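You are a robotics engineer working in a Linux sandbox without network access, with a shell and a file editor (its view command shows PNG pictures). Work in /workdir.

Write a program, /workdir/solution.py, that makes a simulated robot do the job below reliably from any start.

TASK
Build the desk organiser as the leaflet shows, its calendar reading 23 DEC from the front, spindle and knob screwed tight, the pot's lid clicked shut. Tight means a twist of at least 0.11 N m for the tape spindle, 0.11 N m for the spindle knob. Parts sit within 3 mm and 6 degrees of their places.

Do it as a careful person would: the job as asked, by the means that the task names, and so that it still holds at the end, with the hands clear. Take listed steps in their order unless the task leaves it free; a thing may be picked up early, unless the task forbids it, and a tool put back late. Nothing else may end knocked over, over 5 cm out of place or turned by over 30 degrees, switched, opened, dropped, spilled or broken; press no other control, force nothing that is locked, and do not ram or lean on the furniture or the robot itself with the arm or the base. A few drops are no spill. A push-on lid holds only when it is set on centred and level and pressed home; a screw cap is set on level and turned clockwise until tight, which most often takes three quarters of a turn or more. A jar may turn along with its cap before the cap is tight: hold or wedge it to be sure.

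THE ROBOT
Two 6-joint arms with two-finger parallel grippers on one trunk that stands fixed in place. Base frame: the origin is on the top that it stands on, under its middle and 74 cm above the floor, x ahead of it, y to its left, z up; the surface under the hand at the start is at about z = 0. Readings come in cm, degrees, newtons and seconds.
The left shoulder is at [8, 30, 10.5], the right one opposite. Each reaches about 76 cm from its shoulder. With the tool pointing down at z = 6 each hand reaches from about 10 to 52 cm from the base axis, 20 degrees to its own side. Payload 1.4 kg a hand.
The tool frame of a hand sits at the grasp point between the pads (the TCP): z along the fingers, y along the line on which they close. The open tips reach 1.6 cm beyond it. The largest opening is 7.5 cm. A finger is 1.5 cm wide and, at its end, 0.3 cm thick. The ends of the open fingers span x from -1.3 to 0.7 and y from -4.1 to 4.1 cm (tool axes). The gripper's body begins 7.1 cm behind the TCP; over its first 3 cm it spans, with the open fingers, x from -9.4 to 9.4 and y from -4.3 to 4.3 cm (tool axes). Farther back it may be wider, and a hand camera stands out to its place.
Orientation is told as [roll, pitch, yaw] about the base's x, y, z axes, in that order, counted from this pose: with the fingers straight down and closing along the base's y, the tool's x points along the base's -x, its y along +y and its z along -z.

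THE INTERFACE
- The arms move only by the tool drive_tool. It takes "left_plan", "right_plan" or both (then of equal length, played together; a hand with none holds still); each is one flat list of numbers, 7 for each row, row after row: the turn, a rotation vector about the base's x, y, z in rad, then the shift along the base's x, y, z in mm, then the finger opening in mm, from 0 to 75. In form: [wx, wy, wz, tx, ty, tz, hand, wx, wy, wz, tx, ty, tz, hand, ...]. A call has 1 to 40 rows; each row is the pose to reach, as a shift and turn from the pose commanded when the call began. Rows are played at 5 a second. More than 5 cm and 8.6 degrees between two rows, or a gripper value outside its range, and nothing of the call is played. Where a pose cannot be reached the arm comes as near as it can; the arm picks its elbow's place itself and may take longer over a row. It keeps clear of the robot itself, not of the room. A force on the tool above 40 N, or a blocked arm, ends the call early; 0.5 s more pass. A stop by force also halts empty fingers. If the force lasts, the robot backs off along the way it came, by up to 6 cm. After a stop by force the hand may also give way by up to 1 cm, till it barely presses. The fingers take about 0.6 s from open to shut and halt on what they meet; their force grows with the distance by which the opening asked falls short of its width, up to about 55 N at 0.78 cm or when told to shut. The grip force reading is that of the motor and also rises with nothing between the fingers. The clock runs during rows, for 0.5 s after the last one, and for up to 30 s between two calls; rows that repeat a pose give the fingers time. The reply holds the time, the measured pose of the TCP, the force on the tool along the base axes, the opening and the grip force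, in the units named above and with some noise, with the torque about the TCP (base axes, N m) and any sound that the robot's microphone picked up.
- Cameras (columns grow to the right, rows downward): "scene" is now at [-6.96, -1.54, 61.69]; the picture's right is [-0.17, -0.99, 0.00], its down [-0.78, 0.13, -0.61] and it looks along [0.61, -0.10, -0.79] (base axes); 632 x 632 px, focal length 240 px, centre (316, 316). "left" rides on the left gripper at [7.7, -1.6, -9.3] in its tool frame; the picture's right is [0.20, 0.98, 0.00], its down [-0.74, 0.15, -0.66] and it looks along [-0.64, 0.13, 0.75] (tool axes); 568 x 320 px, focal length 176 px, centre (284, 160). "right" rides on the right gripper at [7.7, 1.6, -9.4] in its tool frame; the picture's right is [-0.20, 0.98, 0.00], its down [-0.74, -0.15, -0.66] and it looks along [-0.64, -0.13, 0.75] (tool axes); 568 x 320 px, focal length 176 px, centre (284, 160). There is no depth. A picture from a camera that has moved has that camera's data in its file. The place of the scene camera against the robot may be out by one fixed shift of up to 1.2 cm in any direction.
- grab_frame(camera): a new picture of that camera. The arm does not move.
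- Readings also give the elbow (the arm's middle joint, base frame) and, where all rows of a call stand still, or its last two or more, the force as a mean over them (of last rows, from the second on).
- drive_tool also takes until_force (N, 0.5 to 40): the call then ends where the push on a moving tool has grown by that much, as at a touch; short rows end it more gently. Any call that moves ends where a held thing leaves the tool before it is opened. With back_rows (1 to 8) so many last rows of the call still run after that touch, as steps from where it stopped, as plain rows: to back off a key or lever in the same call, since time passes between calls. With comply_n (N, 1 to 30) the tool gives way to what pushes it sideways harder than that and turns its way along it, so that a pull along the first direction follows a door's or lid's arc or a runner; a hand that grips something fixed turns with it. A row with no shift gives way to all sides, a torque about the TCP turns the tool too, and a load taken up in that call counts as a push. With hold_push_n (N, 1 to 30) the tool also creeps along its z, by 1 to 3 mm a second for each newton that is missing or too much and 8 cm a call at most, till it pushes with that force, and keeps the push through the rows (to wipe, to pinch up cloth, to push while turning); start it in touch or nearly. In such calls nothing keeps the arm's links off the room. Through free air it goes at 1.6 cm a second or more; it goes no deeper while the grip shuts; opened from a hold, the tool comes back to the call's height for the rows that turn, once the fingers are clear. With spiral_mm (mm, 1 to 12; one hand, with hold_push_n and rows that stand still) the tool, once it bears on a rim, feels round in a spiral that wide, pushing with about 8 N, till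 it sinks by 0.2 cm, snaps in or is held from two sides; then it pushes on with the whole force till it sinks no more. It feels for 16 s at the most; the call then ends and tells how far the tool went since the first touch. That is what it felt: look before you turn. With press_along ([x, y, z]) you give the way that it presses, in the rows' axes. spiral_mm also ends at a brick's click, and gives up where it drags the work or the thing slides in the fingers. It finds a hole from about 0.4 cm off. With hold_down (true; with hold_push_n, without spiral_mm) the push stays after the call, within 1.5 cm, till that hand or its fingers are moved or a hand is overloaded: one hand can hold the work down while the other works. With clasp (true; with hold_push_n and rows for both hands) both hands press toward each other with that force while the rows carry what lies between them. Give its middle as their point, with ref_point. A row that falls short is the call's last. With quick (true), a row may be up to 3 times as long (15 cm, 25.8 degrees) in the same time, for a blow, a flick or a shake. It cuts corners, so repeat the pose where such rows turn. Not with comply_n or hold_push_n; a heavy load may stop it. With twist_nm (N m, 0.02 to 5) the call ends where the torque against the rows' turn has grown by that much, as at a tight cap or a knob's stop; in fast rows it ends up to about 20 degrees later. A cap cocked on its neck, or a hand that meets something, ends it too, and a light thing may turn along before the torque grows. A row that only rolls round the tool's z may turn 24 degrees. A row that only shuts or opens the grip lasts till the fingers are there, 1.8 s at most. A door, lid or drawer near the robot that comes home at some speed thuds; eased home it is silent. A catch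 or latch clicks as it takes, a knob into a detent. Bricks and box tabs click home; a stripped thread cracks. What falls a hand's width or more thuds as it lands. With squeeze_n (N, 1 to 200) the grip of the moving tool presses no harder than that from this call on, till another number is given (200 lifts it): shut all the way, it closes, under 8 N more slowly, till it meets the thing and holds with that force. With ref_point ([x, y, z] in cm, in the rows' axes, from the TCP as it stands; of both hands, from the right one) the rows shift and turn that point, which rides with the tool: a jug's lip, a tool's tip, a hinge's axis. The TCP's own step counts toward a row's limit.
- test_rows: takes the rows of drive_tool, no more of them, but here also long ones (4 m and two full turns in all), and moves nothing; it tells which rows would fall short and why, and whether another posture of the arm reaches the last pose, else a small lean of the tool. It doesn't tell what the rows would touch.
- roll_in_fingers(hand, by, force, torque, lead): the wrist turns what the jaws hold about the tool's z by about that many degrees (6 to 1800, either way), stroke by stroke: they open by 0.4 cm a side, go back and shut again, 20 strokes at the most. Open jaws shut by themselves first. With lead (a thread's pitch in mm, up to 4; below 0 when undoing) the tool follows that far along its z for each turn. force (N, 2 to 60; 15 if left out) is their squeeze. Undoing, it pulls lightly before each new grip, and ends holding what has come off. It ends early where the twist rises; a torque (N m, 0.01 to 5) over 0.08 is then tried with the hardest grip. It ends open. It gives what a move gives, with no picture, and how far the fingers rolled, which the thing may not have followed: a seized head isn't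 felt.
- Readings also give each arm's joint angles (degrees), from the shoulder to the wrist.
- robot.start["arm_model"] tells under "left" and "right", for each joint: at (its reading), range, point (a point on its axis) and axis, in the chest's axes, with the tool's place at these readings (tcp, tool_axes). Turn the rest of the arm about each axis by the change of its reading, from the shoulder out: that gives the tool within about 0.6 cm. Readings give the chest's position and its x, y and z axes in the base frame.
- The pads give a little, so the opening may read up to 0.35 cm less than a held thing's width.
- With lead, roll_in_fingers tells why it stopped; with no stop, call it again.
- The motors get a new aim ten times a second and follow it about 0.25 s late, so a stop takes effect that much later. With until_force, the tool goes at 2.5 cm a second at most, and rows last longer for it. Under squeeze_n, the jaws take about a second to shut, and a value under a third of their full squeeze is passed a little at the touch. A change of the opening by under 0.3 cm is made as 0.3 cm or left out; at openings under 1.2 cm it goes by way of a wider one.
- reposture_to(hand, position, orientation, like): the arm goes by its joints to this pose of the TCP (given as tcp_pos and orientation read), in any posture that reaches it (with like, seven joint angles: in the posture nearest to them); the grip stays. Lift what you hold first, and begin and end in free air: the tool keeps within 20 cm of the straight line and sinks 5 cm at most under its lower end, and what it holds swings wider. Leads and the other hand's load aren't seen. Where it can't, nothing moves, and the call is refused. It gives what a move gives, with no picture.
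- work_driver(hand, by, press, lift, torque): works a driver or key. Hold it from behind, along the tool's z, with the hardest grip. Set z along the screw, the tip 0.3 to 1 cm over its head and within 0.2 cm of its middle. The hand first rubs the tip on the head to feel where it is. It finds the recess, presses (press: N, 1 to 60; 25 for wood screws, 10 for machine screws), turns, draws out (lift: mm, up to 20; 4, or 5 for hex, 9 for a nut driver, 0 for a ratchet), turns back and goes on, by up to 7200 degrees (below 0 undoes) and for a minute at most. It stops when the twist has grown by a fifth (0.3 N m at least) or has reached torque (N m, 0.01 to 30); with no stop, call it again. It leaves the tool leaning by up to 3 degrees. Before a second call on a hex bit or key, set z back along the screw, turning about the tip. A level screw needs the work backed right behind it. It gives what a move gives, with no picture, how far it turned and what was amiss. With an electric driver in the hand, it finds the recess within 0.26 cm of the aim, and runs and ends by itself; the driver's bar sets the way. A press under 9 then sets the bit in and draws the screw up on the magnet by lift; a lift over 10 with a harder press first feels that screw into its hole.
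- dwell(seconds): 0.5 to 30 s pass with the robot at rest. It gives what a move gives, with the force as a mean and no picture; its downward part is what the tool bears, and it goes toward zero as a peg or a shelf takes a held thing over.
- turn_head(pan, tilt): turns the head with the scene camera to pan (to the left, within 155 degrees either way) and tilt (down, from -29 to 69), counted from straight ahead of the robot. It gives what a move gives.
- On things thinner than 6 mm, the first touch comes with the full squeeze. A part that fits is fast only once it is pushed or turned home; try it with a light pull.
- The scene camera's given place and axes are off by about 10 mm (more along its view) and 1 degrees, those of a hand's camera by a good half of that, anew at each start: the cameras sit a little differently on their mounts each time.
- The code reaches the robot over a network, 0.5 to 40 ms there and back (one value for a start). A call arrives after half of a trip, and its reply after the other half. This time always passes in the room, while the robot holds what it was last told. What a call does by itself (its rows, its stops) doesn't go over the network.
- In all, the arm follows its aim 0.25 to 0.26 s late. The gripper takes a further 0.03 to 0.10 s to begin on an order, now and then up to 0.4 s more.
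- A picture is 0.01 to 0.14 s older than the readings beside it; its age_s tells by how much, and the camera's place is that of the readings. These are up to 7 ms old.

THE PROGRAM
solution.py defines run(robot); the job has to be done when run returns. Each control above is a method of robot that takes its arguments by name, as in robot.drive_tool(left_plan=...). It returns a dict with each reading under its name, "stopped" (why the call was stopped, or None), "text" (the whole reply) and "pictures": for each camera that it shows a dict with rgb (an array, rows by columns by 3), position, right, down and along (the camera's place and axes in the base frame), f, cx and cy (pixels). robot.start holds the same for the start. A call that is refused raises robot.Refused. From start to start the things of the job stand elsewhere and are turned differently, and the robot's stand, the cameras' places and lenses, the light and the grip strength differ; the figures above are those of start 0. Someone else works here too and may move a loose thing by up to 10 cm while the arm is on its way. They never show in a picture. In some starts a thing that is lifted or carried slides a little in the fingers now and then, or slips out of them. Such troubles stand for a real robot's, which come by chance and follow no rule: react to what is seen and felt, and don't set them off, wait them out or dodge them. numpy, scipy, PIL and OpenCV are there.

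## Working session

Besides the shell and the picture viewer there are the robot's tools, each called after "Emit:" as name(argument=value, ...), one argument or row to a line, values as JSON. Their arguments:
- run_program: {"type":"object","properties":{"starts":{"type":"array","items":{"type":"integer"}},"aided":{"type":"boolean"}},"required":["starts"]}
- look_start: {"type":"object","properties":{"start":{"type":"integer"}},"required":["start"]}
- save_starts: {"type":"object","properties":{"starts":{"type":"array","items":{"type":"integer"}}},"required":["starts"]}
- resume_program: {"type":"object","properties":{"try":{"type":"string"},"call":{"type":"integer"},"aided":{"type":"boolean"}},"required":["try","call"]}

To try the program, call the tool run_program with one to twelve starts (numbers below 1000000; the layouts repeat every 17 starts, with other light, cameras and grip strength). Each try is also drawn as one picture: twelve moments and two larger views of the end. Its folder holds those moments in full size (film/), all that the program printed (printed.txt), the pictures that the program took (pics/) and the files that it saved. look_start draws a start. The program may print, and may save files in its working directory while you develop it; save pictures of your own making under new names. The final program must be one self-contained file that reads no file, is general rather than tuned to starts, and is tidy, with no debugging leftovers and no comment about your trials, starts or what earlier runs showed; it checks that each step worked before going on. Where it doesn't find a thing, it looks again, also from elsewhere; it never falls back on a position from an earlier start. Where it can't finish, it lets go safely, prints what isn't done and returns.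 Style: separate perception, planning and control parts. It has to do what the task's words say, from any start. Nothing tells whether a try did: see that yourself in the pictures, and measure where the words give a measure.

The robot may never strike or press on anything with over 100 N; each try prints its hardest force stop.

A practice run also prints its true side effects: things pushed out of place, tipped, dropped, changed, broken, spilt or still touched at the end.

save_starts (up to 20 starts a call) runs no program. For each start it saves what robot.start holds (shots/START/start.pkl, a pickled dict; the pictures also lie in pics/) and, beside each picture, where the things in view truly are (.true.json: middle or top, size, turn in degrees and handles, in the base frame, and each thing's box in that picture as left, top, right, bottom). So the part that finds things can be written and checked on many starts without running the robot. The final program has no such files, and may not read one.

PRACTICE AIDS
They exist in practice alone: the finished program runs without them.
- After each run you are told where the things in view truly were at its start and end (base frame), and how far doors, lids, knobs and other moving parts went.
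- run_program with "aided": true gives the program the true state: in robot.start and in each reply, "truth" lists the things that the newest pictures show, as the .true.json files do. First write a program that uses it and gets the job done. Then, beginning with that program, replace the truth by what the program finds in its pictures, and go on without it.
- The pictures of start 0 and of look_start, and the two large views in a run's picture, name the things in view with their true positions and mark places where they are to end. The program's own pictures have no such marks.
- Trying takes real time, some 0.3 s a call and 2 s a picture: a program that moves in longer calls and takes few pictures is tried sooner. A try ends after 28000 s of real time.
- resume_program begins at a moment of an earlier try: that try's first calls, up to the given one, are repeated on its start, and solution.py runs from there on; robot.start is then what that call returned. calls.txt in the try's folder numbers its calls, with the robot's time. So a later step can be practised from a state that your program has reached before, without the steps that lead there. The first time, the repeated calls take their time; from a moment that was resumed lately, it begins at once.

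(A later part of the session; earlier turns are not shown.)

```bash
cd /workdir && cat src/50_routes.py src/55_moves.py
```

```text
# ---------------------------------------------------------------------------
# Planning: free space, routes and viewpoints
# ---------------------------------------------------------------------------

ROOM = 1.6
TALLEST_PART = 10.5
# How far the gripper goes for a radian of each joint.
LEVERS = np.array([40, 35, 30, 24, 18, 12])
PARKED = {"left": hand_pose((26, 44, 17), 35 * DEG, 8 * DEG), "right": hand_pose((6, -56, 17), -90 * DEG, 8 * DEG)}


def padded(points, pad):
    return np.c_[points, np.full(len(points), pad)]


@functools.cache
def surface_of(solid, step):
    return solid.surface(step)


def gripper_body(opening):
    """Points on the gripper, each with the padding that it needs."""
    fingers = [padded(surface_of(solid, 0.7 if solid.centre[2] > -2 else 1.3) + side * opening / 2 * Y, 0.0)
               for side, solid in FINGER_SOLIDS]
    return np.vstack(fingers + [padded(surface_of(solid, 2.4), 0.4) for solid in (RAIL, MOTOR, CAMERA_ARM)])


def loaded_body(opening, part, in_hand):
    load = [padded(apply(in_hand, surface_of(solid, 1.2)), 0.0) for solid in part.shape.solids]
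    return np.vstack([gripper_body(opening)] + load)


class Space:
    """What one arm can run into; alone takes it that the other arm has made way.
    Each obstacle has the clearance that a grasp should keep from it."""

    def __init__(self, world, side, without=None, alone=False):
        self.hand = world.hands[side]
        other_arm = [] if alone else world.arm_solids(SIDES[1 - SIDES.index(side)])
        rows = [(solid, place, 1.0, ROOM) for solid, place in other_arm + [(POST, pose())]]
        for thing in world.known():
            if thing is not without and thing.parent is not self.hand:
                pad = 0.7 if thing.name == "leaflet" or not (thing.sure or thing.fixture) else 0.0
                wish = 0.3 if thing.fixture and not pad else 0.8 if thing.seated else ROOM
                rows += [(solid, place, pad, wish) for solid, place in thing.placed_solids()]
        self.obstacles = [row[:3] for row in rows]
        self.wishes = np.array([0.3, 0.3] + [row[3] for row in rows])
        self.blind = bool(world.missing())
        self.camera = world.mounts[side][:3, 3] + (0.6, 0, -0.6)

    def own_gap(self, joints):
        """How far the camera keeps from its own upper arm, and the palm from the shoulder."""
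        points, _, tools = self.hand.chain.frames(joints)
        camera, palm = (apply_each(tools, np.array([self.camera, (-1, 0, -6)])) - points[:, [1]]).swapaxes(0, 1)
        along = unit(points[:, 2] - points[:, 1])
        beside = camera - along * (camera * along).sum(1, keepdims=True).clip(0, Chain.UPPER)
        return np.minimum(np.linalg.norm(beside, axis=1) - 6.6, np.linalg.norm(palm, axis=1) - 11.7)

    def gaps(self, joints, body):
        """For each posture, its distance from the table, from its own arm and from each obstacle."""
        points, tools = self.hand.frames_at(joints)
        shares = np.linspace(0.2, 1, 5)[:, None]
        links = [points[:, [i]] + shares * (points[:, [i + 1]] - points[:, [i]]) for i in (2, 3)]
        cloud = np.concatenate([apply_each(tools, body[:, :3])] + links, 1)
        pads = np.r_[body[:, 3], np.full(10, 4.5)]
        lowest = cloud[..., 2] - pads
        gaps = np.full((len(joints), len(self.wishes)), 2 * ROOM)
        gaps[:, 0], gaps[:, 1] = lowest.min(1), self.own_gap(joints)
        low, high = (cloud - pads[:, None]).min(1), (cloud + pads[:, None]).max(1)
        for column, (solid, place, pad) in enumerate(self.obstacles, 2):
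            corners = apply(place, solid.corners)
            least, most = corners.min(0) - 2 * ROOM - pad, corners.max(0) + 2 * ROOM + pad
            near = ((high > least) & (low < most)).all(1)
            rows, columns = np.nonzero(near[:, None] & (lowest < most[2]))
            if len(rows):
                distances = solid.distance(apply(inverse(place), cloud[rows, columns])) - pads[columns] - pad
                np.minimum.at(gaps[:, column], rows, distances)
        return gaps

    def clearance(self, joints, body):
        """For each posture, its clearance and how little a route should like it."""
        gaps = self.gaps(joints, body)
        clearance = np.minimum(gaps.min(1), gaps[:, 0] - TALLEST_PART * self.blind)
        return clearance, 0.5 * np.maximum(2 * ROOM - clearance, 0) ** 2 + 0.3 * np.maximum(TALLEST_PART + ROOM - gaps[:, 0], 0)

    def room_to_open(self, opening):
        """The nearest posture in which the fingers can safely take another opening."""
        here, change = self.hand.joints, abs(opening - self.hand.opening)
        body = np.vstack([gripper_body(width) for width in np.linspace(self.hand.opening, opening, 2 + int(change))])
        postures = np.vstack([here, self.waypoints(here, here, 12, np.random.default_rng(0))])
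        lack = np.maximum(0.8 - self.gaps(postures, body).min(1), 0)
        return postures[(np.linalg.norm((postures - here) * LEVERS, axis=1) + 100 * lack).argmin()]

    def waypoints(self, start, end, count, random):
        """Postures above and between two others; where the wrist can bend no farther, the tool leans outward."""
        chain = self.hand.chain
        shifts = random.normal(0, 0.4, (count, 3))
        shifts[:6], shifts[:, 2] = 0, 1
        shifts *= np.r_[1.5, 3, 5, 7, 10, 13, random.uniform(2, 16, count - 6)][:, None]
        a, b = (chain.solve(shifted(chain.forward(joints), shifts)) for joints in (start, end))
        middles = a + random.uniform(0, 1, (count, 6)) * (b - a)
        middles += random.normal((0, -8, 4, 0, 0, 0), (5, 12, 12, 8, 8, 15), (count, 6)) * DEG
        postures = np.vstack([a, b, middles]).clip(Chain.LOW, Chain.HIGH)
        low, high = self.hand.limits(postures)
        return postures.clip(low + 2 * DEG, high - 2 * DEG)

    def route(self, start, end, body, count=24):
        """The postures and clearances along a safe way, or None. Legs are checked once they look best."""
        if self.gaps(end[None], body).min() < -0.2:
            return None
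        nodes = np.vstack([start, end, self.waypoints(start, end, count, np.random.default_rng(count))])
        clearance, dislike = self.clearance(nodes, body)

        def needed(joints):
            away = np.linalg.norm((joints[:, None] - nodes[:2]) * LEVERS, axis=2)
            return np.minimum((clearance[:2] - 0.15 + 0.1 * np.maximum(away - 8, 0)).min(1), ROOM)

        lengths = np.linalg.norm((nodes[:, None] - nodes) * LEVERS, axis=2)
        weights = np.where(clearance >= needed(nodes), 1 + dislike, math.inf)
        costs, legs = (lengths + 1e-6) * (weights[:, None] + weights) / 2 + 1, {}
        while len(legs) < 25 * count:
            _, before = dijkstra(costs, indices=0, return_predecessors=True)
            if before[1] < 0:
                break
            way = [(before[1], 1)]
            while way[0][0]:
                way.insert(0, (before[way[0][0]], way[0][0]))
            if all(leg in legs for leg in way):
                return [np.concatenate(column) for column in zip(*(legs[leg] for leg in way))]
            for a, b in set(way) - set(legs):
                joints = np.linspace(nodes[a], nodes[b], 2 + int(lengths[a, b] / 1.5))
                gaps, dislikes = self.clearance(joints, body)
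                legs[a, b] = joints, gaps
                costs[a, b] = lengths[a, b] * (1 + dislikes.mean()) + 1 if (gaps >= needed(joints)).all() else math.inf
        return self.route(start, end, body, 3 * count) if count < 70 else None


def reach_cost(hand, joints):
    margin = hand.margin(joints)
    return np.where(margin > DEG, 3 * DEG / np.maximum(margin, DEG), math.inf)


def next_sight(world, part, busy):
    """A thing that is still in doubt and the point to look at for it, or None twice."""
    here = world.hands[busy or "right"].pose[:3, 3]
    sights = [(thing, thing.pose[:3, 3]) for thing in world.known()
              if not (thing.fixture or thing.holder or thing.sure and (thing.legible or thing is not part))]
    for thing in world.missing():
        near = np.exp(-0.5 * (np.linalg.norm(world.ground - world.likely_place(thing), axis=1) / 13) ** 2)
        chance = (near + 0.01) / (1 + thing.searched) ** 2
        spread = np.exp(-(np.linalg.norm(world.ground[:, None] - world.ground, axis=2) / 8) ** 2)
        sights.append((thing, world.ground[(spread @ chance).argmax()]))
    return min(sights, key=lambda sight: norm(sight[1] - here), default=(None, None))


def plan_view(world, thing, target, earlier, busy, sides):
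    """An arm and its posture for a close look at a point, unlike the earlier camera places."""
    shapes = np.array(list(itertools.product(np.arange(-180, 180, 15) * DEG, (0, 5, 11), (4 * DEG, 14 * DEG, 28 * DEG))))
    yaws, backs, leans = shapes.T
    spots = target * [1, 1, 0] - backs[:, None] * (rot_z(yaws) @ X) + 15.5 * Z
    tools, options = hand_pose(spots, yaws, leans), []
    for side in sides:
        hand = world.hands[side]
        joints = hand.joints_for(tools)
        cameras = tools @ world.cameras[side].local
        sight = target - cameras[:, :3, 3]
        costs = reach_cost(hand, joints) + np.linalg.norm(sight, axis=1) / 4 + 1.5 * (side != busy)
        costs += np.linalg.norm((joints - hand.joints) * LEVERS, axis=1) / 40
        costs += 8 * np.maximum(0.85 - (unit(sight) * cameras[:, :3, 2]).sum(1), 0)
        if thing.known and thing.kind.round and not thing.legible:
            costs -= 15 * abs(unit(sight) @ thing.pose[:3, 2])
        if thing.known and thing.kind.slots and thing.last_seen is not None:
            costs -= 8 * abs(unit(sight) @ thing.pose[:3, 1])
        for place in earlier:
            costs += 6 * np.exp(-(np.linalg.norm(cameras[:, :3, 3] - place, axis=1) / 8) ** 2)
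        options += [(costs[i], side, joints[i], tools[i]) for i in np.argsort(costs)[:40] if costs[i] < math.inf]
    spaces, best = {side: Space(world, side, alone=True) for side in sides}, (math.inf, None, None)
    for cost, side, joints, tool in sorted(options, key=lambda row: row[0]):
        if cost < best[0] and spaces[side].gaps(joints[None], gripper_body(WIDEST)).min() > ROOM:
            cost += 8 * world.hidden_share(side, tool, target, WIDEST)
            best = min(best, (cost, side, joints), key=lambda row: row[0])
    return best[1:]
# ---------------------------------------------------------------------------
# Planning: grasps, and the moves that bring a part to its seat
# ---------------------------------------------------------------------------

PICK_GAP, TIGHT_GAP, RELEASE_GAP = 0.7, 0.35, 0.2
REGRASP_COST = 6.0
# grasp is the tool's pose in the part's axes, and opening that of the fingers round the part's width.
# The part is to be turned by spin against its spot: a pose on the table or in the rack, or None for its seat.
Move = collections.namedtuple("Move", "side grasp width opening spin spot")


@functools.cache
def grasps_of(kind):
    """Tool poses in a part's axes, the width between the pads in each, and its cost."""
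    rows = []
    for grip in kind.grips:
        first = X if grip.closing @ Z else -Z
        for angle in np.arange(-180, 180, 7.5):
            along = rot(grip.closing * angle * DEG) @ first
            rotation = np.c_[np.cross(grip.closing, along), grip.closing, along]
            rows += [(pose(point - depth * along, rotation), grip.width, 0.4 * i + 0.8 * k + 1.5 * abs(point[0]))
                     for i, point in enumerate(grip.points) for k, depth in enumerate(grip.depths)
                     if abs(angle) <= grip.lean]
    return [np.array(column) for column in zip(*rows)]


def way_out(tool):
    """The most upward direction in which open fingers can leave what is between them."""
    return unit(Z - tool[:3, 1] * tool[2, 1])


def way_out_length(part, place, tool):
    """How far the open fingers have to go to be clear of the part."""
    top = apply(place, part.shape.corners)[:, 2].max()
    return max(top + 1.0 - apply(tool, 1.6 * Z)[2], 2.0)


def screw_stroke(world, side, part, grasp, sense):
    """The postures along the longest stroke that an arm can make round a part on its stud."""
    hand, seat = world.hands[side], seat_pose(world, part)
    angles = sense * np.arange(48) * 5 * DEG
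    heights = seat_error(world, part)[0][2] + PITCH * np.minimum(angles, 0) / (2 * math.pi)
    spins = rot_z(yaw_of(inverse(seat) @ hand.pose @ inverse(grasp)) + angles)
    joints = hand.joints_for(seat @ pose(heights[:, None] * Z, spins) @ grasp)
    margins = hand.margin(joints)
    gaps = Space(world, side, part).gaps(joints, gripper_body(part.shape.size[0] + 2 * PICK_GAP))
    free = (margins >= min(4 * DEG, margins[0])) & (gaps >= np.minimum(0.3, gaps[0] - 0.2)).all(1)
    return np.vstack([hand.joints, joints[1:max(2, np.r_[free, False].argmin())]])


def free_slots(world, part):
    """Poses in which the part could be put back into the rack."""
    others = [thing for thing in world.known() if not thing.fixture and thing is not part]
    points = surface_of(part.shape.solids[0], 1.2)
    slots = [world.things["rack"].pose @ slot for slot in part.kind.slots]
    return np.reshape([slot @ part.kind.spins for slot in slots
                       if all(thing.shape.distance(apply(inverse(thing.pose) @ slot, points)).min() > 1 for thing in others)], (-1, 4, 4))


def free_spots(world, part):
    """Poses in which the part could be put down on flat, open ground."""
    points = grid_points((13, 46), (-62, 24), 3.0)
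    radius = part.shape.radius
    around = world.floor((points[:, None] + circle(radius + 1, sides=12)).reshape(-1, 2)).reshape(len(points), -1)
    floors = world.floor(points)
    room = np.linalg.norm(points[:, None] - [hand.chain.foot[:2] for hand in world.hands.values()], axis=2).min(1) - 12
    for thing in world.known():
        if thing is not part and thing.name not in ("tray", "rack"):
            level = apply(inverse(thing.pose), np.c_[points, floors + 1])
            room = np.minimum(room, thing.shape.distance(level) - radius)
    merit = np.where((np.ptp(np.c_[around, floors], axis=1) < 0.1) & (room > 1.5), np.minimum(room, 7), -math.inf)
    merit -= 0.06 * sum(np.linalg.norm(points - place[:2, 3], axis=1) for place in (part.pose, seat_pose(world, part)))
    attitudes = []
    for rest, turn in itertools.product(part.kind.rests, [UPRIGHT] if part.kind.round else part.kind.turns):
        if abs(rest @ turn @ part.shape.size)[2] < 5 or part.kind.round:
            attitudes += [rot_z(yaw * DEG) @ rest @ turn for yaw in range(0, 360 if part.kind.round else part.kind.period, 15)]
    attitudes = np.reshape(attitudes, (-1, 3, 3))
    heights = -(attitudes[:, 2] @ part.shape.corners.T).min(1)
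    spots = []
    while len(spots) < 12 and merit.max() > -math.inf:
        best = merit.argmax()
        spots.append(pose(np.r_[points[best], floors[best]] + heights[:, None] * Z, attitudes))
        merit[np.linalg.norm(points - points[best], axis=1) < 7] = -math.inf
    return np.reshape(spots, (-1, 4, 4))


class MovePlanner:
    """Searches for the cheapest chain of picks and placings, with either arm, from where a part
    lies to its seat. Costs are rough at first, and are made exact only along the best chain."""

    def __init__(self, world, part, gap):
        self.world, self.part, self.kind, self.gap = world, part, part.kind, gap
        self.grasps, self.widths, self.preferences = grasps_of(part.kind)
        if part.holder:
            self.grasps = np.concatenate([inverse(part.local)[None], self.grasps])
            self.widths, self.preferences = np.r_[part.held_width + 0.1, self.widths], np.r_[0, self.preferences]
        self.spaces = {side: Space(world, side, part, alone=True) for side in SIDES}
        self.places, self.roles = np.zeros((0, 4, 4)), np.zeros(0, str)
        self.costs, self.exact = np.zeros((0, 2 * len(self.grasps))), set()
        self.add(part.pose @ self.kind.spins, "source")
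        self.held = len(self.grasps) * (part.holder is world.hands[SIDES[1]]) if part.holder else None
        if part.holder:
            self.costs[:] = math.inf
            self.costs[0, self.held], self.exact = 0.0, {(0, self.held)}
        self.add(seat_pose(world, part) @ self.kind.spins, "seat")

    def add(self, places, role):
        upward = np.einsum("pi,gij->pgj", places[:, 2], self.grasps)
        down, cant = -upward[..., 2], abs(upward[..., 1])
        bottoms = (places[:, 2, :3] @ self.part.shape.corners.T).min(1) + places[:, 2, 3]
        lowest = (upward[..., :3] @ GRIPPER_PROFILE.T).min(-1) + upward[..., 3]
        fit = (down > 0.3) & (cant < 0.4) & (lowest > bottoms[:, None] + 0.15)
        if role == "seat" and self.kind.fastening:
            fit &= self.grasps[:, 2, 2] < -0.993
        rows, columns = np.nonzero(fit)
        tools = places[rows] @ self.grasps[columns]
        costs = np.full((len(places), 2, len(self.grasps)), math.inf)
        for index, side in enumerate(SIDES):
            hand = self.world.hands[side]
            joints = hand.joints_for(tools)
            reach = reach_cost(hand, joints) + 5 * (role == "seat" and self.kind.fastening == "screw") * (joints[:, 5] > 0)
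            costs[:, index][fit] = reach + (np.arccos(down[fit].clip(-1, 1)) / (25 * DEG)) ** 2 + 4 * cant[fit]
        costs += self.preferences / 2
        for failure in self.part.failures:
            near = np.linalg.norm(tools[:, :2, 3] - failure[:2, 3], axis=1) < 4
            likeness = np.exp(((tools[:, :3, :3] * failure[:3, :3]).sum((1, 2)) - 3) / 0.15)
            costs[rows, :, columns] += (2 * near * likeness)[:, None]
        self.places, self.roles = np.concatenate([self.places, places]), np.r_[self.roles, [role] * len(places)]
        self.costs = np.vstack([self.costs, costs.reshape(-1, self.costs.shape[1])])

    def column(self, column):
        index, grasp = divmod(column, len(self.grasps))
        return SIDES[index], self.grasps[grasp], self.widths[grasp]

    def crowding(self, row, column):
        """The cost of what stands near the gripper on its way in and out."""
        side, grasp, width = self.column(column)
        space, place, seat = self.spaces[side], self.places[row], self.roles[row] == "seat"
        tool = place @ grasp
        length = max(way_out_length(self.part, place, tool), seat * (self.kind.entry + 2.0))
        joints = space.hand.joints_for(shifted(tool, np.linspace(0, length, 6)[:, None] * way_out(tool)))
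        opening = min(width + (RELEASE_GAP if seat else 2 * self.gap), WIDEST)
        body = gripper_body(opening)
        gaps = space.gaps(joints, body).min(0)
        own = (self.part.shape.distance(apply(grasp, body[:, :3])) - body[:, 3]).min()
        # A grasp that is already made may count on the tipping by which the part goes in.
        margin, least = space.hand.margin(joints).min(), -7 * DEG if seat and column == self.held else DEG / 2
        if min(gaps.min(), own) < (-0.1 if seat else 0.1) or margin < least:
            return math.inf
        hidden_share = self.world.hidden_share(side, shifted(tool, length * Z), place[:3, 3], opening, self.part)
        cost = 0.6 * np.maximum(1 / (gaps.clip(0) + 0.05) - 1 / space.wishes, 0).sum() + 3 * hidden_share
        return cost + (3 * DEG / max(margin, DEG) if seat else 6 * hidden_share ** 4)

    def cheapest(self):
        """The cost of the best chain by the present costs, and its links: from, column, to."""
        ahead, stages = np.where(self.roles == "seat", 0.0, math.inf), []
        for _ in range(3 if "spot" in self.roles else 1):
            landing = self.costs + np.where(self.roles == "source", math.inf, ahead)[:, None]
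            total = self.costs + landing.min(0) + REGRASP_COST
            stages.append((total.argmin(1), landing.argmin(0)))
            ahead = np.where(self.roles == "seat", 0.0, total.min(1))
        row = np.where(self.roles == "source", ahead, math.inf).argmin()
        cost, chain = ahead[row], []
        for columns, rows in reversed(stages):
            if cost < math.inf and self.roles[row] != "seat":
                chain.append((row, columns[row], rows[columns[row]]))
                row = chain[-1][2]
        return cost, chain

    def search(self, rounds):
        for _ in range(rounds):
            cost, chain = self.cheapest()
            rough = {(row, column) for start, column, end in chain for row in (start, end)} - self.exact
            if not rough:
                return cost, chain
            for entry in rough:
                self.costs[entry] += self.crowding(*entry)
            self.exact |= rough
        unchecked = np.ones(self.costs.shape, bool)
        unchecked[tuple(zip(*self.exact))] = False
        kept, self.costs = self.costs, np.where(unchecked, math.inf, self.costs)
        best, self.costs = self.cheapest(), kept
        return best

    def first_move(self):
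        """The move to make now, or None."""
        cost, chain = self.search(400)
        if cost > 2 * REGRASP_COST + 6 and not self.part.seated:
            self.add((free_slots if self.kind.slots else free_spots)(self.world, self.part), "spot")
            cost, chain = self.search(300)
        if cost == math.inf:
            return None
        start, column, end = chain[0]
        side, grasp, width = self.column(column)
        spin, opening = self.kind.spins[start], min(width + 2 * self.gap, WIDEST)
        if self.roles[end] == "spot":
            return Move(side, spin @ grasp, width, opening, np.eye(4), self.places[end] @ inverse(spin))
        return Move(side, spin @ grasp, width, opening, self.kind.spins[end - len(self.kind.spins)] @ inverse(spin), None)


def plan_move(world, part):
    """The next move for a part, or None; where there is little room the fingers open less widely."""
    return MovePlanner(world, part, PICK_GAP).first_move() or MovePlanner(world, part, TIGHT_GAP).first_move()
```

```bash
cd /workdir && cat src/60_arm.py
```

```text
# ---------------------------------------------------------------------------
# Control: moving one arm
# ---------------------------------------------------------------------------


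class Setback(Exception):
    """A step did not go as planned."""


class Arm:
    """Brings a hand's true pose where it is wanted. Each command leads by as much as its joint trails."""

    TRAIL = Hand.FRICTION + Hand.BACKLASH
    FREE_LEAN = 24 * DEG

    def __init__(self, robot, world, side):
        self.robot, self.world, self.side = robot, world, side
        self.hand = world.hands[side]
        self.chain = self.hand.chain
        self.command, self.opening = self.hand.joints, self.hand.opening
        self.snapped = False

    def drive(self, rows, **options):
        """Plays rows of joint commands in one call. Tells whether nothing stopped the arm."""
        origin, tools = self.chain.forward(self.command), self.chain.forward(np.array(rows))
        turns = Rotation.from_matrix(tools[:, :3, :3] @ origin[:3, :3].T).as_rotvec()
        plan = np.c_[turns, 10 * (tools[:, :3, 3] - origin[:3, 3]), np.full(len(tools), 10 * min(self.opening, WIDEST))]
        try:
            reply = self.robot.drive_tool(**{f"{self.side}_plan": plan.ravel().tolist()}, **options)
        except self.robot.Refused as refusal:
            self.command = self.hand.reading
            raise Setback(f"a move was refused: {refusal}") from refusal
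        self.world.read(reply, self.side, rows)
        short = "out of reach" in reply["text"]
        self.command = self.hand.reading if reply["stopped"] or short else rows[-1]
        self.snapped |= any(sound in str(reply.get("heard")) for sound in ("snap", "click"))
        part = self.world.load_of(self.hand)
        if part and self.opening == 0 and self.hand.opening < part.held_width - 0.35:
            part.dropped()
            raise Setback(f"the {part.name} slipped out")
        if short:
            raise Setback("the arm fell short")
        return not reply["stopped"]

    def play(self, path, speeds, pace=7 * DEG, pause=False, **options):
        """Follows some postures, at speeds in cm a row and turning by pace a row at most;
        with pause the fingers move first."""
        tools = self.chain.forward(path)
        steps = np.diff(path, axis=0)
        lengths = np.maximum(np.linalg.norm(np.diff(tools[:, :3, 3], axis=0), axis=1),
                             0.6 * np.linalg.norm(steps * LEVERS, axis=1))
        turns = Rotation.from_matrix(tools[1:, :3, :3] @ tools[:-1, :3, :3].swapaxes(1, 2)).magnitude()
        gone = lengths.cumsum() - lengths / 2
        speeds = np.minimum(speeds, 0.3 + 0.6 * np.minimum(gone, lengths.sum() - gone))
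        times = np.r_[0, (np.maximum(lengths / speeds, turns / pace) + 1e-6).cumsum()]
        ticks = np.linspace(0, times[-1], math.ceil(times[-1]) + 1)
        postures = np.transpose([np.interp(ticks, times, column) for column in path.T])
        rows, lead, last = [self.command] * int(pause), self.lead(), self.hand.joints
        for joints in postures[1:]:
            moving = abs(joints - last) > 0.04 * DEG
            lead, last = np.where(moving, self.TRAIL * np.sign(joints - last), lead), np.where(moving, joints, last)
            rows.append(joints + lead)
        rows.append(rows[-1])
        return all(self.drive(chunk, **options) for chunk in np.array_split(rows, math.ceil(len(rows) / 40)))

    def lead(self):
        """The share of the command's lead over the readings that friction accounts for."""
        return np.clip(self.command - self.hand.joints, -1.2 * self.TRAIL, 1.2 * self.TRAIL)

    def relax(self):
        """In free air the command cannot be far from the readings, unless a joint is held at its end."""
        trace_lag(self)
        if self.hand.margin(self.hand.joints) < 4 * DEG:
            self.ease()
        self.command = self.hand.joints + self.lead()

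    def ease(self):
        """Takes a hard push off whatever the tool bears on."""
        for _ in range(2):
            lag = difference(self.chain.forward(self.hand.joints), self.chain.forward(self.command))
            if norm(lag[:3]) > 0.45 or norm(lag[3:]) > 2.5 * DEG:
                self.drive(np.linspace(self.command, self.hand.joints, 4)[1:])

    def glide(self, goal, speed=1.5, leeway=DEG, **options):
        """Moves the tool along a straight line, as far as the joints' ranges let it."""
        here, step = self.hand.joints, difference(self.hand.pose, goal)
        shares = np.linspace(0, 1, 3 + int(2 * norm(step[:3]) + 20 * norm(step[3:])))[1:]
        path = self.hand.joints_near(np.array([nudged(self.hand.pose, share * step) for share in shares]), leeway)
        low, high = self.hand.limits(path)
        within = path.clip(np.minimum(low, here), np.maximum(high, here))
        if abs(path - within).max() > leeway:
            raise Setback("a place is out of reach")
        return self.play(np.vstack([here, within]), speed, **options)

    def move(self, goal, speed=1.5):
        """A straight move through free air."""
        if not self.glide(goal, speed):
            raise Setback("the arm was stopped")
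        self.relax()

    def settle(self, goal, tolerance, point=(0, 0, 0), height_weight=1.0):
        """Corrects the tool's pose until a point in its axes is in place."""
        for _ in range(3):
            miss = apply(goal, point) - apply(self.hand.pose, point)
            trace("settle", miss, difference(self.hand.pose, goal)[3:] / DEG)
            if norm(miss * [1, 1, height_weight]) < tolerance and norm(difference(self.hand.pose, goal)[3:]) < tolerance / 7:
                return
            self.move(goal)
        if norm(apply(goal, point) - apply(self.hand.pose, point)) > 0.6:
            raise Setback("the hand did not get to its place")

    def travel(self, joints, opening=None):
        """Goes to a posture, round everything that is known; empty fingers first take a new opening."""
        space, load = Space(self.world, self.side), self.world.load_of(self.hand)
        change = opening is not None and abs(opening - self.hand.opening) > 0.3
        if change:
            roomy = space.room_to_open(opening)
            if norm(roomy - self.hand.joints) > DEG:
                self.travel(roomy)
            self.opening = opening
        body = loaded_body(self.hand.opening, load, load.local) if load else gripper_body(self.opening)
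        route = space.route(self.hand.joints, joints, body)
        if route is None:
            raise Setback("there is no free way")
        if not self.play(route[0], np.clip(route[1][1:], 0.8, 3.0 if load else 3.5), pause=change):
            raise Setback("the arm was stopped")
        self.relax()

    def park(self):
        self.travel(self.hand.joints_for(PARKED[self.side]), None if self.world.load_of(self.hand) else WIDEST)

    def withdraw(self, part, opening):
        """Opens the fingers and takes them up and away from a part."""
        tool, self.opening = self.hand.pose, min(opening, WIDEST)
        goal = shifted(tool, (way_out_length(part, part.pose, tool) + 0.6) * way_out(tool))
        for _ in range(3):
            if self.glide(goal, 1.0, self.FREE_LEAN, pause=True) and self.hand.pose[2, 3] > goal[2, 3] - 0.5:
                return self.relax()
        raise Setback("the fingers did not come clear")

    def grip(self, squeeze):
        self.opening = 0
        self.drive([self.command], squeeze_n=squeeze)

    def rub(self, goal, sweep, drift):
        """Swings the tool to and fro about a pose, while it drifts to one side and the other."""
        swings = np.sin(np.arange(41) * math.pi / 4)
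        drifts = np.interp(np.arange(41), (0, 6, 14, 36, 40), (0, 0, 1, -1, 0))
        self.play(self.hand.joints_for(shifted(goal, swings[:, None] * sweep + drifts[:, None] * drift)), 0.25)

    def press(self, goal, depth, newtons):
        """Aims below a pose, which makes the soft arm bear down, up to a force."""
        self.drive(self.hand.joints_for(shifted(goal, -np.linspace(0.3, depth, 14)[:, None] * Z)), until_force=newtons)
        self.ease()
```

```bash
cd /workdir && cat src/70_job.py
```

```text
# ---------------------------------------------------------------------------
# Control: looking round, and handling the parts
# ---------------------------------------------------------------------------

SCREW_SQUEEZE, RUN_DOWN_TWIST, PROOF_TWIST = 32, 0.15, 0.19
MOST_STROKES = 30


class Scout:
    """Takes the pictures. One arm works at a time, while the other waits aside."""

    def __init__(self, robot, world, arms):
        self.robot, self.world, self.arms = robot, world, arms
        self.busy = None

    def use(self, side):
        if self.busy not in (None, side):
            self.arms[self.busy].park()
        self.busy = side
        return self.arms.get(side)

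    def take(self, camera, things=None):
        view = self.world.see(camera, self.robot.grab_frame(camera=camera)["pictures"][camera], things)
        trace_view(self.world, view)
        return view

    def look(self, camera):
        view = self.take(camera)
        if self.world.missing():
            self.world.search(view)
            trace_view(self.world, view)
        return view

    def overlook(self):
        self.use(None)
        self.world.search(self.look("scene"))

    def begin(self):
        """Gets the arms out of the way, takes stock of the table, and lets each hand find its bearings."""
        for side, arm in self.arms.items():
            arm.move(hand_pose(np.r_[arm.hand.pose[:2, 3], 15], 0, 6 * DEG))
            arm.park()
            self.take(side)
        self.overlook()
        for side, arm in self.arms.items():
            self.visit(self.world.base, arm.chain.foot * (1, 0.8, 0) + (22, 0, 2), [], [side])

    def visit(self, thing, target, earlier, sides=SIDES):
        """Looks at a point from close by with an empty hand, and from elsewhere than before."""
        sides = [side for side in sides if not self.world.load_of(self.world.hands[side])]
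        side, joints = plan_view(self.world, thing, target, earlier, self.busy, sides)
        trace("view", thing.name, target, side)
        thing.searched += 3.0 * (np.linalg.norm(self.world.ground - target, axis=1) < 6)
        if side is None:
            earlier.append(target)
            return
        self.use(side).travel(joints, WIDEST)
        self.look(side)
        earlier.append(self.world.cameras[side].pose[:3, 3])

    def watch(self, side, part):
        """Looks how the held part sits in the fingers. A divider shows the hand's camera little but its edge."""
        part.loosen(part.play(inverse(part.local), 0.05, 0.01, 0.3, 1.0))
        if part.kind.slots:
            self.take("scene", [self.world.base, part])
            trace("scene", part.seen == self.world.looks, self.world.base.seen == self.world.looks, difference(part.held, part.local) / [1, 1, 1, DEG, DEG, DEG], seat_error(self.world, part)[0])
        self.look(side)
        trace("held", part.seen == self.world.looks, self.world.base.seen == self.world.looks, difference(part.held, part.local) / [1, 1, 1, DEG, DEG, DEG], seat_error(self.world, part)[0])

    def examine(self, part):
        """Measures a part anew, from several sides."""
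        part.unsettle()
        earlier = []
        while part.known and len(earlier) < 3:
            self.visit(part, part.pose[:3, 3], earlier)
        self.locate(part)

    def locate(self, part):
        """Looks round until the things have been made out, this part above all."""
        world, earlier = self.world, collections.defaultdict(list)
        for _ in range(24):
            thing, target = next_sight(world, part, self.busy)
            if thing is None:
                return
            self.visit(thing, target, earlier[thing])
            if len(earlier[thing]) % 3 == 0:
                thing.doubted()
                if not thing.known:
                    self.overlook()
        if not (world.base.known and part.known and part.sure and part.legible):
            raise Setback(f"the {part.name if world.base.known else 'base'} was not found")


class Seating:
    """Brings a held part down into its seat, or a slot of the rack, by feel. It goes in by one corner, which is
    slid to the well's wall before the rest is let down. Where it meets a rim, it is rubbed into the opening."""

    def __init__(self, scout, part, move, tipping, direction):
        self.scout, self.world, self.arm = scout, scout.world, scout.arms[move.side]
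        self.part, self.spot, self.spin, self.bite = part, move.spot, move.spin, tipping.bite
        self.toward = np.r_[direction, 0.0]
        self.inset = -self.toward * np.r_[tipping.inset, 0]
        self.tilt = rot(np.cross(Z, self.toward * np.r_[tipping.lean, 0] * DEG))
        corners = apply(self.spin, part.shape.corners)
        self.corner = corners[(corners @ self.tilt[2]).argmin()]

    def seat(self):
        return seat_pose(self.world, self.part) if self.spot is None else self.spot

    def place(self, height, shift=0 * Z, tilt=UPRIGHT):
        """The part's pose with its leading corner at a height over the seat."""
        return self.seat() @ shifted(turned(self.spin, tilt, self.corner), shift + height * Z)

    def over_opening(self, height):
        along = self.tilt @ Z * [1, 1, 0] * max(height - self.part.kind.entry - 0.5, 0)
        return self.place(height, self.inset + along, self.tilt)

    def tool(self, place):
        return place @ inverse(self.part.local)

    def merit(self, space):
        """How much room the joints and the gripper have on the way in; zero where there is too little."""
        entry, hand = self.part.kind.entry, self.arm.hand
        places = [self.over_opening(entry + 2.0), self.over_opening(entry + 0.2), self.place(entry + 0.2, 0 * Z, self.tilt)]
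        joints = hand.joints_for(self.tool(np.array(places)))
        gaps = space.gaps(joints, loaded_body(hand.opening, self.part, self.part.local)).min(0)
        margin = hand.margin(joints).min()
        if margin < DEG or gaps.min() < 0.05:
            return 0.0
        return min(margin / (6 * DEG), 1) * np.minimum(gaps + 0.3, 1).prod()

    def height(self):
        """How far the part's lowest point has yet to go."""
        return apply(inverse(self.seat()) @ self.part.pose, self.part.shape.corners)[:, 2].min() - self.corner[2]

    def lower(self, place, aim, enough, speed, sweep):
        """Lowers the part through the poses that place gives for its heights; tells whether it got far enough."""
        axes = self.seat()[:3, :3]
        self.arm.glide(self.tool(place(aim)), speed)
        trace("probe", enough, np.r_[seat_error(self.world, self.part)[0][:2], self.height()])
        for side in (1, -1):
            if self.height() > enough:
                lightly = self.tool(place(max(aim, self.height() - 0.25)))
                self.arm.rub(lightly, sweep * axes[:, 1], side * 0.2 * axes[:, 0])
                self.arm.glide(self.tool(place(aim)), speed)
                trace("rubbed", np.r_[seat_error(self.world, self.part)[0][:2], self.height()])
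        return self.height() <= enough

    def attempt(self, push):
        """One try from above; push is how far the corner is aimed beyond the wall."""
        arm, part, entry, proud = self.arm, self.part, self.part.kind.entry, self.part.kind.proud
        trace("lead", self.toward)
        arm.move(self.tool(self.over_opening(entry + 0.5)), 0.8)
        self.scout.watch(arm.side, part)
        arm.settle(self.tool(self.over_opening(entry + 0.4)), 0.07, apply(part.local, self.corner[2] * Z), 0.3)
        depth, enough = max(entry - 0.6, proud - 0.15), max(entry - 0.55 * self.bite, proud + 0.2)
        down = self.lower(self.over_opening, depth, enough, 0.15, 0.35)
        if down and self.toward.any():
            arm.glide(self.tool(self.place(depth, push * self.toward, self.tilt)), 0.2)
            arm.glide(self.tool(self.place(depth, push * self.toward)), 0.15)
            trace("slid", np.r_[seat_error(self.world, self.part)[0][:2], self.height()])
        home = proud + np.clip(entry - proud - 0.3, 0.25, 0.35)
        if down and (depth > proud or self.toward.any()):
            down = self.lower(self.place, proud - 0.15, home - 0.05, 0.3, 0.25)
        arm.hand.strain()
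        self.scout.watch(arm.side, part)
        trace("down", down, np.r_[seat_error(self.world, self.part)[0][:2], self.height()])
        if down and difference(self.seat(), part.pose)[2] < home + 0.03:
            return True
        part.loosen(part.play(inverse(part.local), 0.12, 0.01, 0.3, 1.5))
        arm.move(shifted(arm.hand.pose, (entry + 0.3 - self.height()) * Z), 0.5)
        return False


class Fitter:
    """Picks parts up, puts them down and fastens them, and checks each of these steps."""

    def __init__(self, world, scout):
        self.world, self.scout = world, scout
        self.outlooks = []

    def grip(self, part, move):
        arm, planned = self.scout.use(move.side), part.pose
        tool = planned @ move.grasp
        lift = way_out_length(part, planned, tool) * way_out(tool)
        arm.travel(arm.hand.joints_for(shifted(tool, lift)), move.opening)
        scene = {thing: thing.pose[:3, 3] for thing in self.world.known()}
        self.scout.look(arm.side)
        shift = difference(planned, part.pose)
        trace("pick", part.name, "seen", part.seen == self.world.looks, shift[:3], shift[3:] / DEG)
        if norm(shift[3:]) > 15 * DEG or any(not t.known or norm(t.pose[:3, 3] - at) > 1.2 for t, at in scene.items()):
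            raise Setback("something has moved")
        screened = self.world.hidden_share(arm.side, arm.hand.pose, planned[:3, 3], move.opening, part) > 0.6
        if part.seen < self.world.looks - screened:
            part.sure = False
            raise Setback(f"the {part.name} was not made out")
        tool = part.pose @ move.grasp
        arm.settle(shifted(tool, lift), 0.3)
        arm.move(shifted(tool, 0.1 * Z), 1.0)
        arm.settle(tool, 0.15)
        arm.grip(part.kind.squeeze)
        trace("gripped", arm.hand.opening, move.width)
        if not -0.5 < arm.hand.opening - move.width < 0.3:
            arm.withdraw(part, move.opening)
            part.unsettle()
            raise Setback(f"the fingers missed the {part.name}")
        return arm

    def pick(self, part, move):
        arm = self.grip(part, move)
        self.world.grasped(part, arm.hand, move.grasp)
        trace("grasped", setattr(part, "held", part.local))
        arm.snapped = False
        arm.move(shifted(arm.hand.pose, 2.5 * Z), 0.8)

    def carry(self, part, move, goal):
        """Brings the held part to a pose in the air; the plan must still hold when it is there."""
        arm = self.scout.use(move.side)
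        arm.travel(arm.hand.joints_for(goal @ inverse(part.local)))
        scene = {thing: thing.pose[:3, 3] for thing in self.world.known() if thing is not part}
        self.scout.watch(arm.side, part)
        if self.world.base.misses:
            self.scout.look("scene")
        if self.world.base.misses or any(not thing.known or norm(thing.pose[:3, 3] - at) > 1.2 for thing, at in scene.items()):
            raise Setback("something has moved")
        slide = difference(move.grasp, inverse(part.local))
        if norm(slide[:3]) > 0.45 or norm(slide[3:]) > 6 * DEG:
            raise Setback(f"the {part.name} has slid in the fingers")
        return arm

    def let_go(self, arm, part, opening, seated=False):
        arm.ease()
        if seated:
            self.world.lodge(part)
        else:
            part.detach()
            part.loosen(part.play(np.eye(4), 0.08, 0.08, 1.0, 1.0))
        arm.withdraw(part, opening)
        self.scout.look(arm.side)
        part.sure = part.seen == self.world.looks
        trace("released", part.sure, seat_error(self.world, part)[0], seat_error(self.world, part)[1] / DEG)

    def set_down(self, part, move):
        if part.kind.slots:
            return self.let_go(self.insert(part, move), part, move.opening)
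        arm = self.carry(part, move, shifted(move.spot, 2 * Z))
        arm.move(shifted(move.spot, 0.4 * Z) @ inverse(part.local), 0.8)
        arm.glide(shifted(move.spot, -0.1 * Z) @ inverse(part.local), 0.2)
        self.let_go(arm, part, move.opening)

    def put_back(self, part):
        """Returns a held part to where it was taken; failing that, lowers it where it is."""
        side = next(side for side in SIDES if self.world.hands[side] is part.holder)
        move = Move(side, inverse(part.local), part.held_width, part.held_width + 2 * PICK_GAP, np.eye(4), part.origin)
        try:
            self.set_down(part, move)
        except Setback:
            if part.holder:
                arm, height = self.scout.arms[side], apply(part.pose, part.shape.corners)[:, 2].min()
                arm.glide(shifted(arm.hand.pose, -height * Z), 0.5, arm.FREE_LEAN, until_force=12)
                self.let_go(arm, part, move.opening)

    def seatings(self, part, move):
        """The ways to bring the held part into its seat, the roomiest first."""
        space, tipping = Space(self.world, move.side, part, alone=True), part.kind.tipping
        ways = [Seating(self.scout, part, move, tipping, direction) for direction in tipping.directions]
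        merits = np.array([way.merit(space) / (1 + rank / 6) for rank, way in enumerate(ways)])
        trace("merits", merits)
        return [ways[i] for i in np.argsort(-merits)[:3] if merits[i]] or [Seating(self.scout, part, move, LEVEL, (0, 0))]

    def insert(self, part, move):
        """Sets the held part into its well or slot, or on its stud."""
        ways, above = self.seatings(part, move), part.kind.entry + 2.0
        arm = self.carry(part, move, ways[0].over_opening(above))
        for way, push in zip(itertools.cycle(ways), (0.3, 0.4, 0.3, 0.6)):
            if way.attempt(push):
                return arm
        arm.move(way.tool(way.over_opening(above)), 0.8)
        raise Setback(f"the {part.name} did not go in")

    def stroke(self, arm, part, grasp, proof):
        """Turns the gripped part clockwise; tells whether the twist rose."""
        before, path = arm.hand.pose, screw_stroke(self.world, arm.side, part, grasp, -1)
        if proof:
            free = arm.play(path[:13], 3.0, 4 * DEG, twist_nm=PROOF_TWIST)
        else:
            free = arm.play(path, 3.0, 8 * DEG, twist_nm=RUN_DOWN_TWIST)
        angle = -yaw_of(arm.hand.pose @ inverse(before)) % (2 * math.pi)
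        angle = angle if angle < 300 * DEG else 0.0
        part.local = shifted(part.local, -PITCH * angle / (2 * math.pi) * Z)
        part.loosen(doubt(0.01, 0.04, 0.1, 0))
        self.world.base.loosen(doubt(0.1, 0, 0, 0.6))
        trace("turned", angle / DEG, free, arm.hand.joints[5] / DEG)
        return not free

    def run_down(self, arm, part, move):
        """Turns the gripped part down its stud, stroke by stroke, and proves it with a harder twist."""
        grasp, proof = inverse(part.pose) @ arm.hand.pose, False
        self.world.lodge(part)
        for _ in range(MOST_STROKES):
            stiff = self.stroke(arm, part, grasp, proof)
            if proof and stiff:
                part.fastened = True
                return
            grasp, proof, arm.opening = move.grasp, stiff, move.opening
            back = screw_stroke(self.world, arm.side, part, grasp, 1)
            arm.play(back[:14] if proof else back, 4.0, 24 * DEG, pause=True, quick=True)
            arm.relax()
            self.scout.look(arm.side)
            trace("stroke", part.seen == self.world.looks, seat_error(self.world, part)[0], self.world.base.pose[:3, 3], yaw_of(self.world.base.pose) / DEG)
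            arm.grip(SCREW_SQUEEZE)
            if abs(arm.hand.opening - move.width) > 0.4:
                part.unsettle()
                raise Setback(f"the {part.name} is not on its stud")

    def screw(self, arm, part, move):
        arm.ease()
        try:
            self.run_down(arm, part, move)
        finally:
            arm.withdraw(part, move.opening)
            self.scout.look(arm.side)
        trace("screwed", part.seen == self.world.looks, seat_error(self.world, part)[0], seat_error(self.world, part)[1] / DEG)

    def click(self, arm, part, move):
        """Presses the gripped lid down until it is heard to snap home."""
        arm.grip(FIRM)
        for depth in (2.5, 4.0):
            if not arm.snapped:
                arm.press(arm.hand.pose, depth, 32)
        part.fastened = arm.snapped
        self.let_go(arm, part, move.opening, True)

    def reconsider(self, part):
        """With no move in sight: empties the hand, and looks anew at the part and at its seat."""
        if part.holder:
            self.put_back(part)
        for place in (part.pose, seat_pose(self.world, part)):
            self.scout.visit(self.world.base, place[:3, 3], self.outlooks)

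    def perform(self, part, move):
        fasten = self.screw if part.kind.fastening == "screw" else self.click
        if part.seated:
            return fasten(self.grip(part, move), part, move)
        if not part.holder:
            self.pick(part, move)
        if move.spot is not None:
            self.set_down(part, move)
        elif part.kind.fastening:
            fasten(self.insert(part, move), part, move)
        else:
            self.let_go(self.insert(part, move), part, move.width + 2 * RELEASE_GAP, True)

    def advance(self, part):
        """Takes the part one step nearer to being in its seat and fast."""
        world = self.world
        self.scout.locate(part)
        world.review(part)
        if not (part.holder or part.seated) and norm(seat_error(world, part)[0]) < 1.5:
            self.scout.examine(part)
            world.review(part)
        if part.done:
            return
        move = plan_move(world, part)
        if move is None:
            self.reconsider(part)
            raise Setback(f"there is no way to take the {part.name} to its place")
        trace_move(self, part, move)
        try:
            self.perform(part, move)
        except Setback:
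            part.failures.append(world.hands[move.side].pose)
            raise


# ---------------------------------------------------------------------------
# The job
# ---------------------------------------------------------------------------

ROUNDS_A_PART = 12


class Job:
    def __init__(self, robot):
        self.world = World(robot.start)
        self.arms = {side: Arm(robot, self.world, side) for side in SIDES}
        self.scout = Scout(robot, self.world, self.arms)
        self.fitter = Fitter(self.world, self.scout)
        self.parts = [self.world.things[kind.name] for kind in PARTS]
        self.rounds, self.trouble = collections.Counter(), "it did not stay in its place"

    def next_part(self):
        """The part in hand, else the first one in the leaflet's order that is not done."""
        return min((part for part in self.parts if not part.done), key=lambda part: not part.holder, default=None)

    def review(self):
        for part in self.parts:
            if part.known and part.seated:
                self.world.review(part)

    def work_on(self, part):
        """One round of work on a part. After a setback the next round begins from what is then known."""
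        self.rounds[part] += 1
        if self.rounds[part] > ROUNDS_A_PART:
            raise Setback(f"the {part.name} could not be fitted ({self.trouble})")
        try:
            self.fitter.advance(part)
        except Setback as setback:
            self.trouble = setback
            trace("SETBACK", setback)
        self.review()

    def inspect(self):
        """Looks over the organiser once more, and checks each part's seat."""
        earlier = []
        for x in (-10, 0, 10):
            self.scout.visit(self.world.base, apply(self.world.base.pose, (x, 0, 4)), earlier)
        self.review()
        trace("final", *[(part.name, part.seen > self.world.looks - 3, seat_error(self.world, part)[0], round(seat_error(self.world, part)[1] / DEG, 1)) for part in self.parts])

    def assemble(self):
        while part := self.next_part():
            self.work_on(part)
            if not self.next_part():
                self.inspect()

    def finish(self):
        """Empties the hands and takes them away."""
        for part in self.parts:
            if part.holder:
                self.fitter.put_back(part)
        self.scout.use(None)


def run(robot):
    job = Job(robot)
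    for stage in ((job.scout.begin, job.assemble), (job.finish,)):
        try:
            for step in stage:
                step()
        except (Setback, robot.Refused) as trouble:
            print(f"Stopped: {trouble}.")
    undone = [part.name for part in job.parts if not part.done]
    print(f"Not done: {', '.join(undone)}." if undone else "The organiser is built.")
```

```bash
cd /workdir && python3 fin.py /tmp/final.py && awk 'length > 120 {print NR": "$0}' /tmp/final.py && grep -n "\.look(" /tmp/final.py && cat dev/ed.py
```

```text
2427 lines; longer than 120: 20 longest 138
457:     tipping = Tipping([(out, 1), (out, -1), (-out, 1), (-out, -1), (out, 0), (0, 1), (0, -1)], (6.5, 6.5), (0.28, 0.28), 0.4)
458:     return block_kind(f"{colour} cube", colour, (3.6, 3.6, 3.6), (at, WELL_FLOOR + 0.1), prints, (0.8, 1.5, 2.0), 90, tipping)
655:         self.line = np.unique(np.rint(np.arctan2(*self.normal.T) / (20 * DEG)) + 20 * np.rint(across / 5), return_inverse=True)[1]
868:     return np.array(list(itertools.accumulate(aims, lambda at, aim: min(max(at, aim - play), aim + play), initial=start)))
948:         joints = self.joints_for(pose(tools[:, :3, 3], heading @ rot_y(-leans) @ heading.swapaxes(1, 2) @ tools[:, :3, :3]))
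1102:                 yield normal, normal * half + np.vstack([circle(half[0] - inset) for inset in (0.12, 0.9, 1.4, 1.9)]) @ [right, up]
1311:         elif (fit.share > 0.3 or thing is self.base and fit.length > 300) and (not thing.seated or self.base.seen == self.looks):
1316:         slides = [doubt(0.15, drop, 0, 0, part.pose) + part.play(inverse(part.local), 0, 0, 0.5, 4) for drop in (0.7, 1.8)]
1391:             return [(rot_z(yaw * DEG) @ rest, np.c_[spots, floors - (thing.shape.corners @ rest[2]).min()]) for rest in rests
1397:         return [resting(kind.rests) + [(home[:3, :3], home[None, :3, 3]) for home in homes], resting(kind.falls * thing.strayed)]
1544:         return clearance, 0.5 * np.maximum(2 * ROOM - clearance, 0) ** 2 + 0.3 * np.maximum(TALLEST_PART + ROOM - gaps[:, 0], 0)
1618:     shapes = np.array(list(itertools.product(np.arange(-180, 180, 15) * DEG, (0, 5, 11), (4 * DEG, 14 * DEG, 28 * DEG))))
1701:                        if all(thing.shape.distance(apply(inverse(thing.pose) @ slot, points)).min() > 1 for thing in others)], (-1, 4, 4))
1720:             attitudes += [rot_z(yaw * DEG) @ rest @ turn for yaw in range(0, 360 if part.kind.round else part.kind.period, 15)]
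1765:             reach = reach_cost(hand, joints) + 5 * (role == "seat" and self.kind.fastening == "screw") * (joints[:, 5] > 0)
1842:         return Move(side, spin @ grasp, width, opening, self.kind.spins[end - len(self.kind.spins)] @ inverse(spin), None)
1953:             if norm(miss * [1, 1, height_weight]) < tolerance and norm(difference(self.hand.pose, goal)[3:]) < tolerance / 7:
2121:         places = [self.over_opening(entry + 2.0), self.over_opening(entry + 0.2), self.place(entry + 0.2, 0 * Z, self.tilt)]
2213:         if self.world.base.misses or any(not thing.known or norm(thing.pose[:3, 3] - at) > 1.2 for thing, at in scene.items()):
2256:         return [ways[i] for i in np.argsort(-merits)[:3] if merits[i]] or [Seating(self.scout, part, move, LEVEL, (0, 0))]
2036:        self.world.search(self.look("scene"))
2057:        self.look(side)
2065:        self.look(side)
2180:        self.scout.look(arm.side)
2212:            self.scout.look("scene")
2228:        self.scout.look(arm.side)
2295:            self.scout.look(arm.side)
2307:            self.scout.look(arm.side)
import os
os.chdir('/workdir/src')
def sub(f,a,b):
    f=[x for x in os.listdir('.') if x.startswith(f)][0]; s=open(f).read(); assert s.count(a)==1,(f,s.count(a),a); open(f,'w').write(s.replace(a,b))
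def cut(f,a,b,new):
    f=[x for x in os.listdir('.') if x.startswith(f)][0]; s=open(f).read(); assert s.count(a)==1,(f,s.count(a),a); i=s.index(a); j=s.index(b,i+1) if b else len(s); open(f,'w').write(s[:i]+new+s[j:])
```

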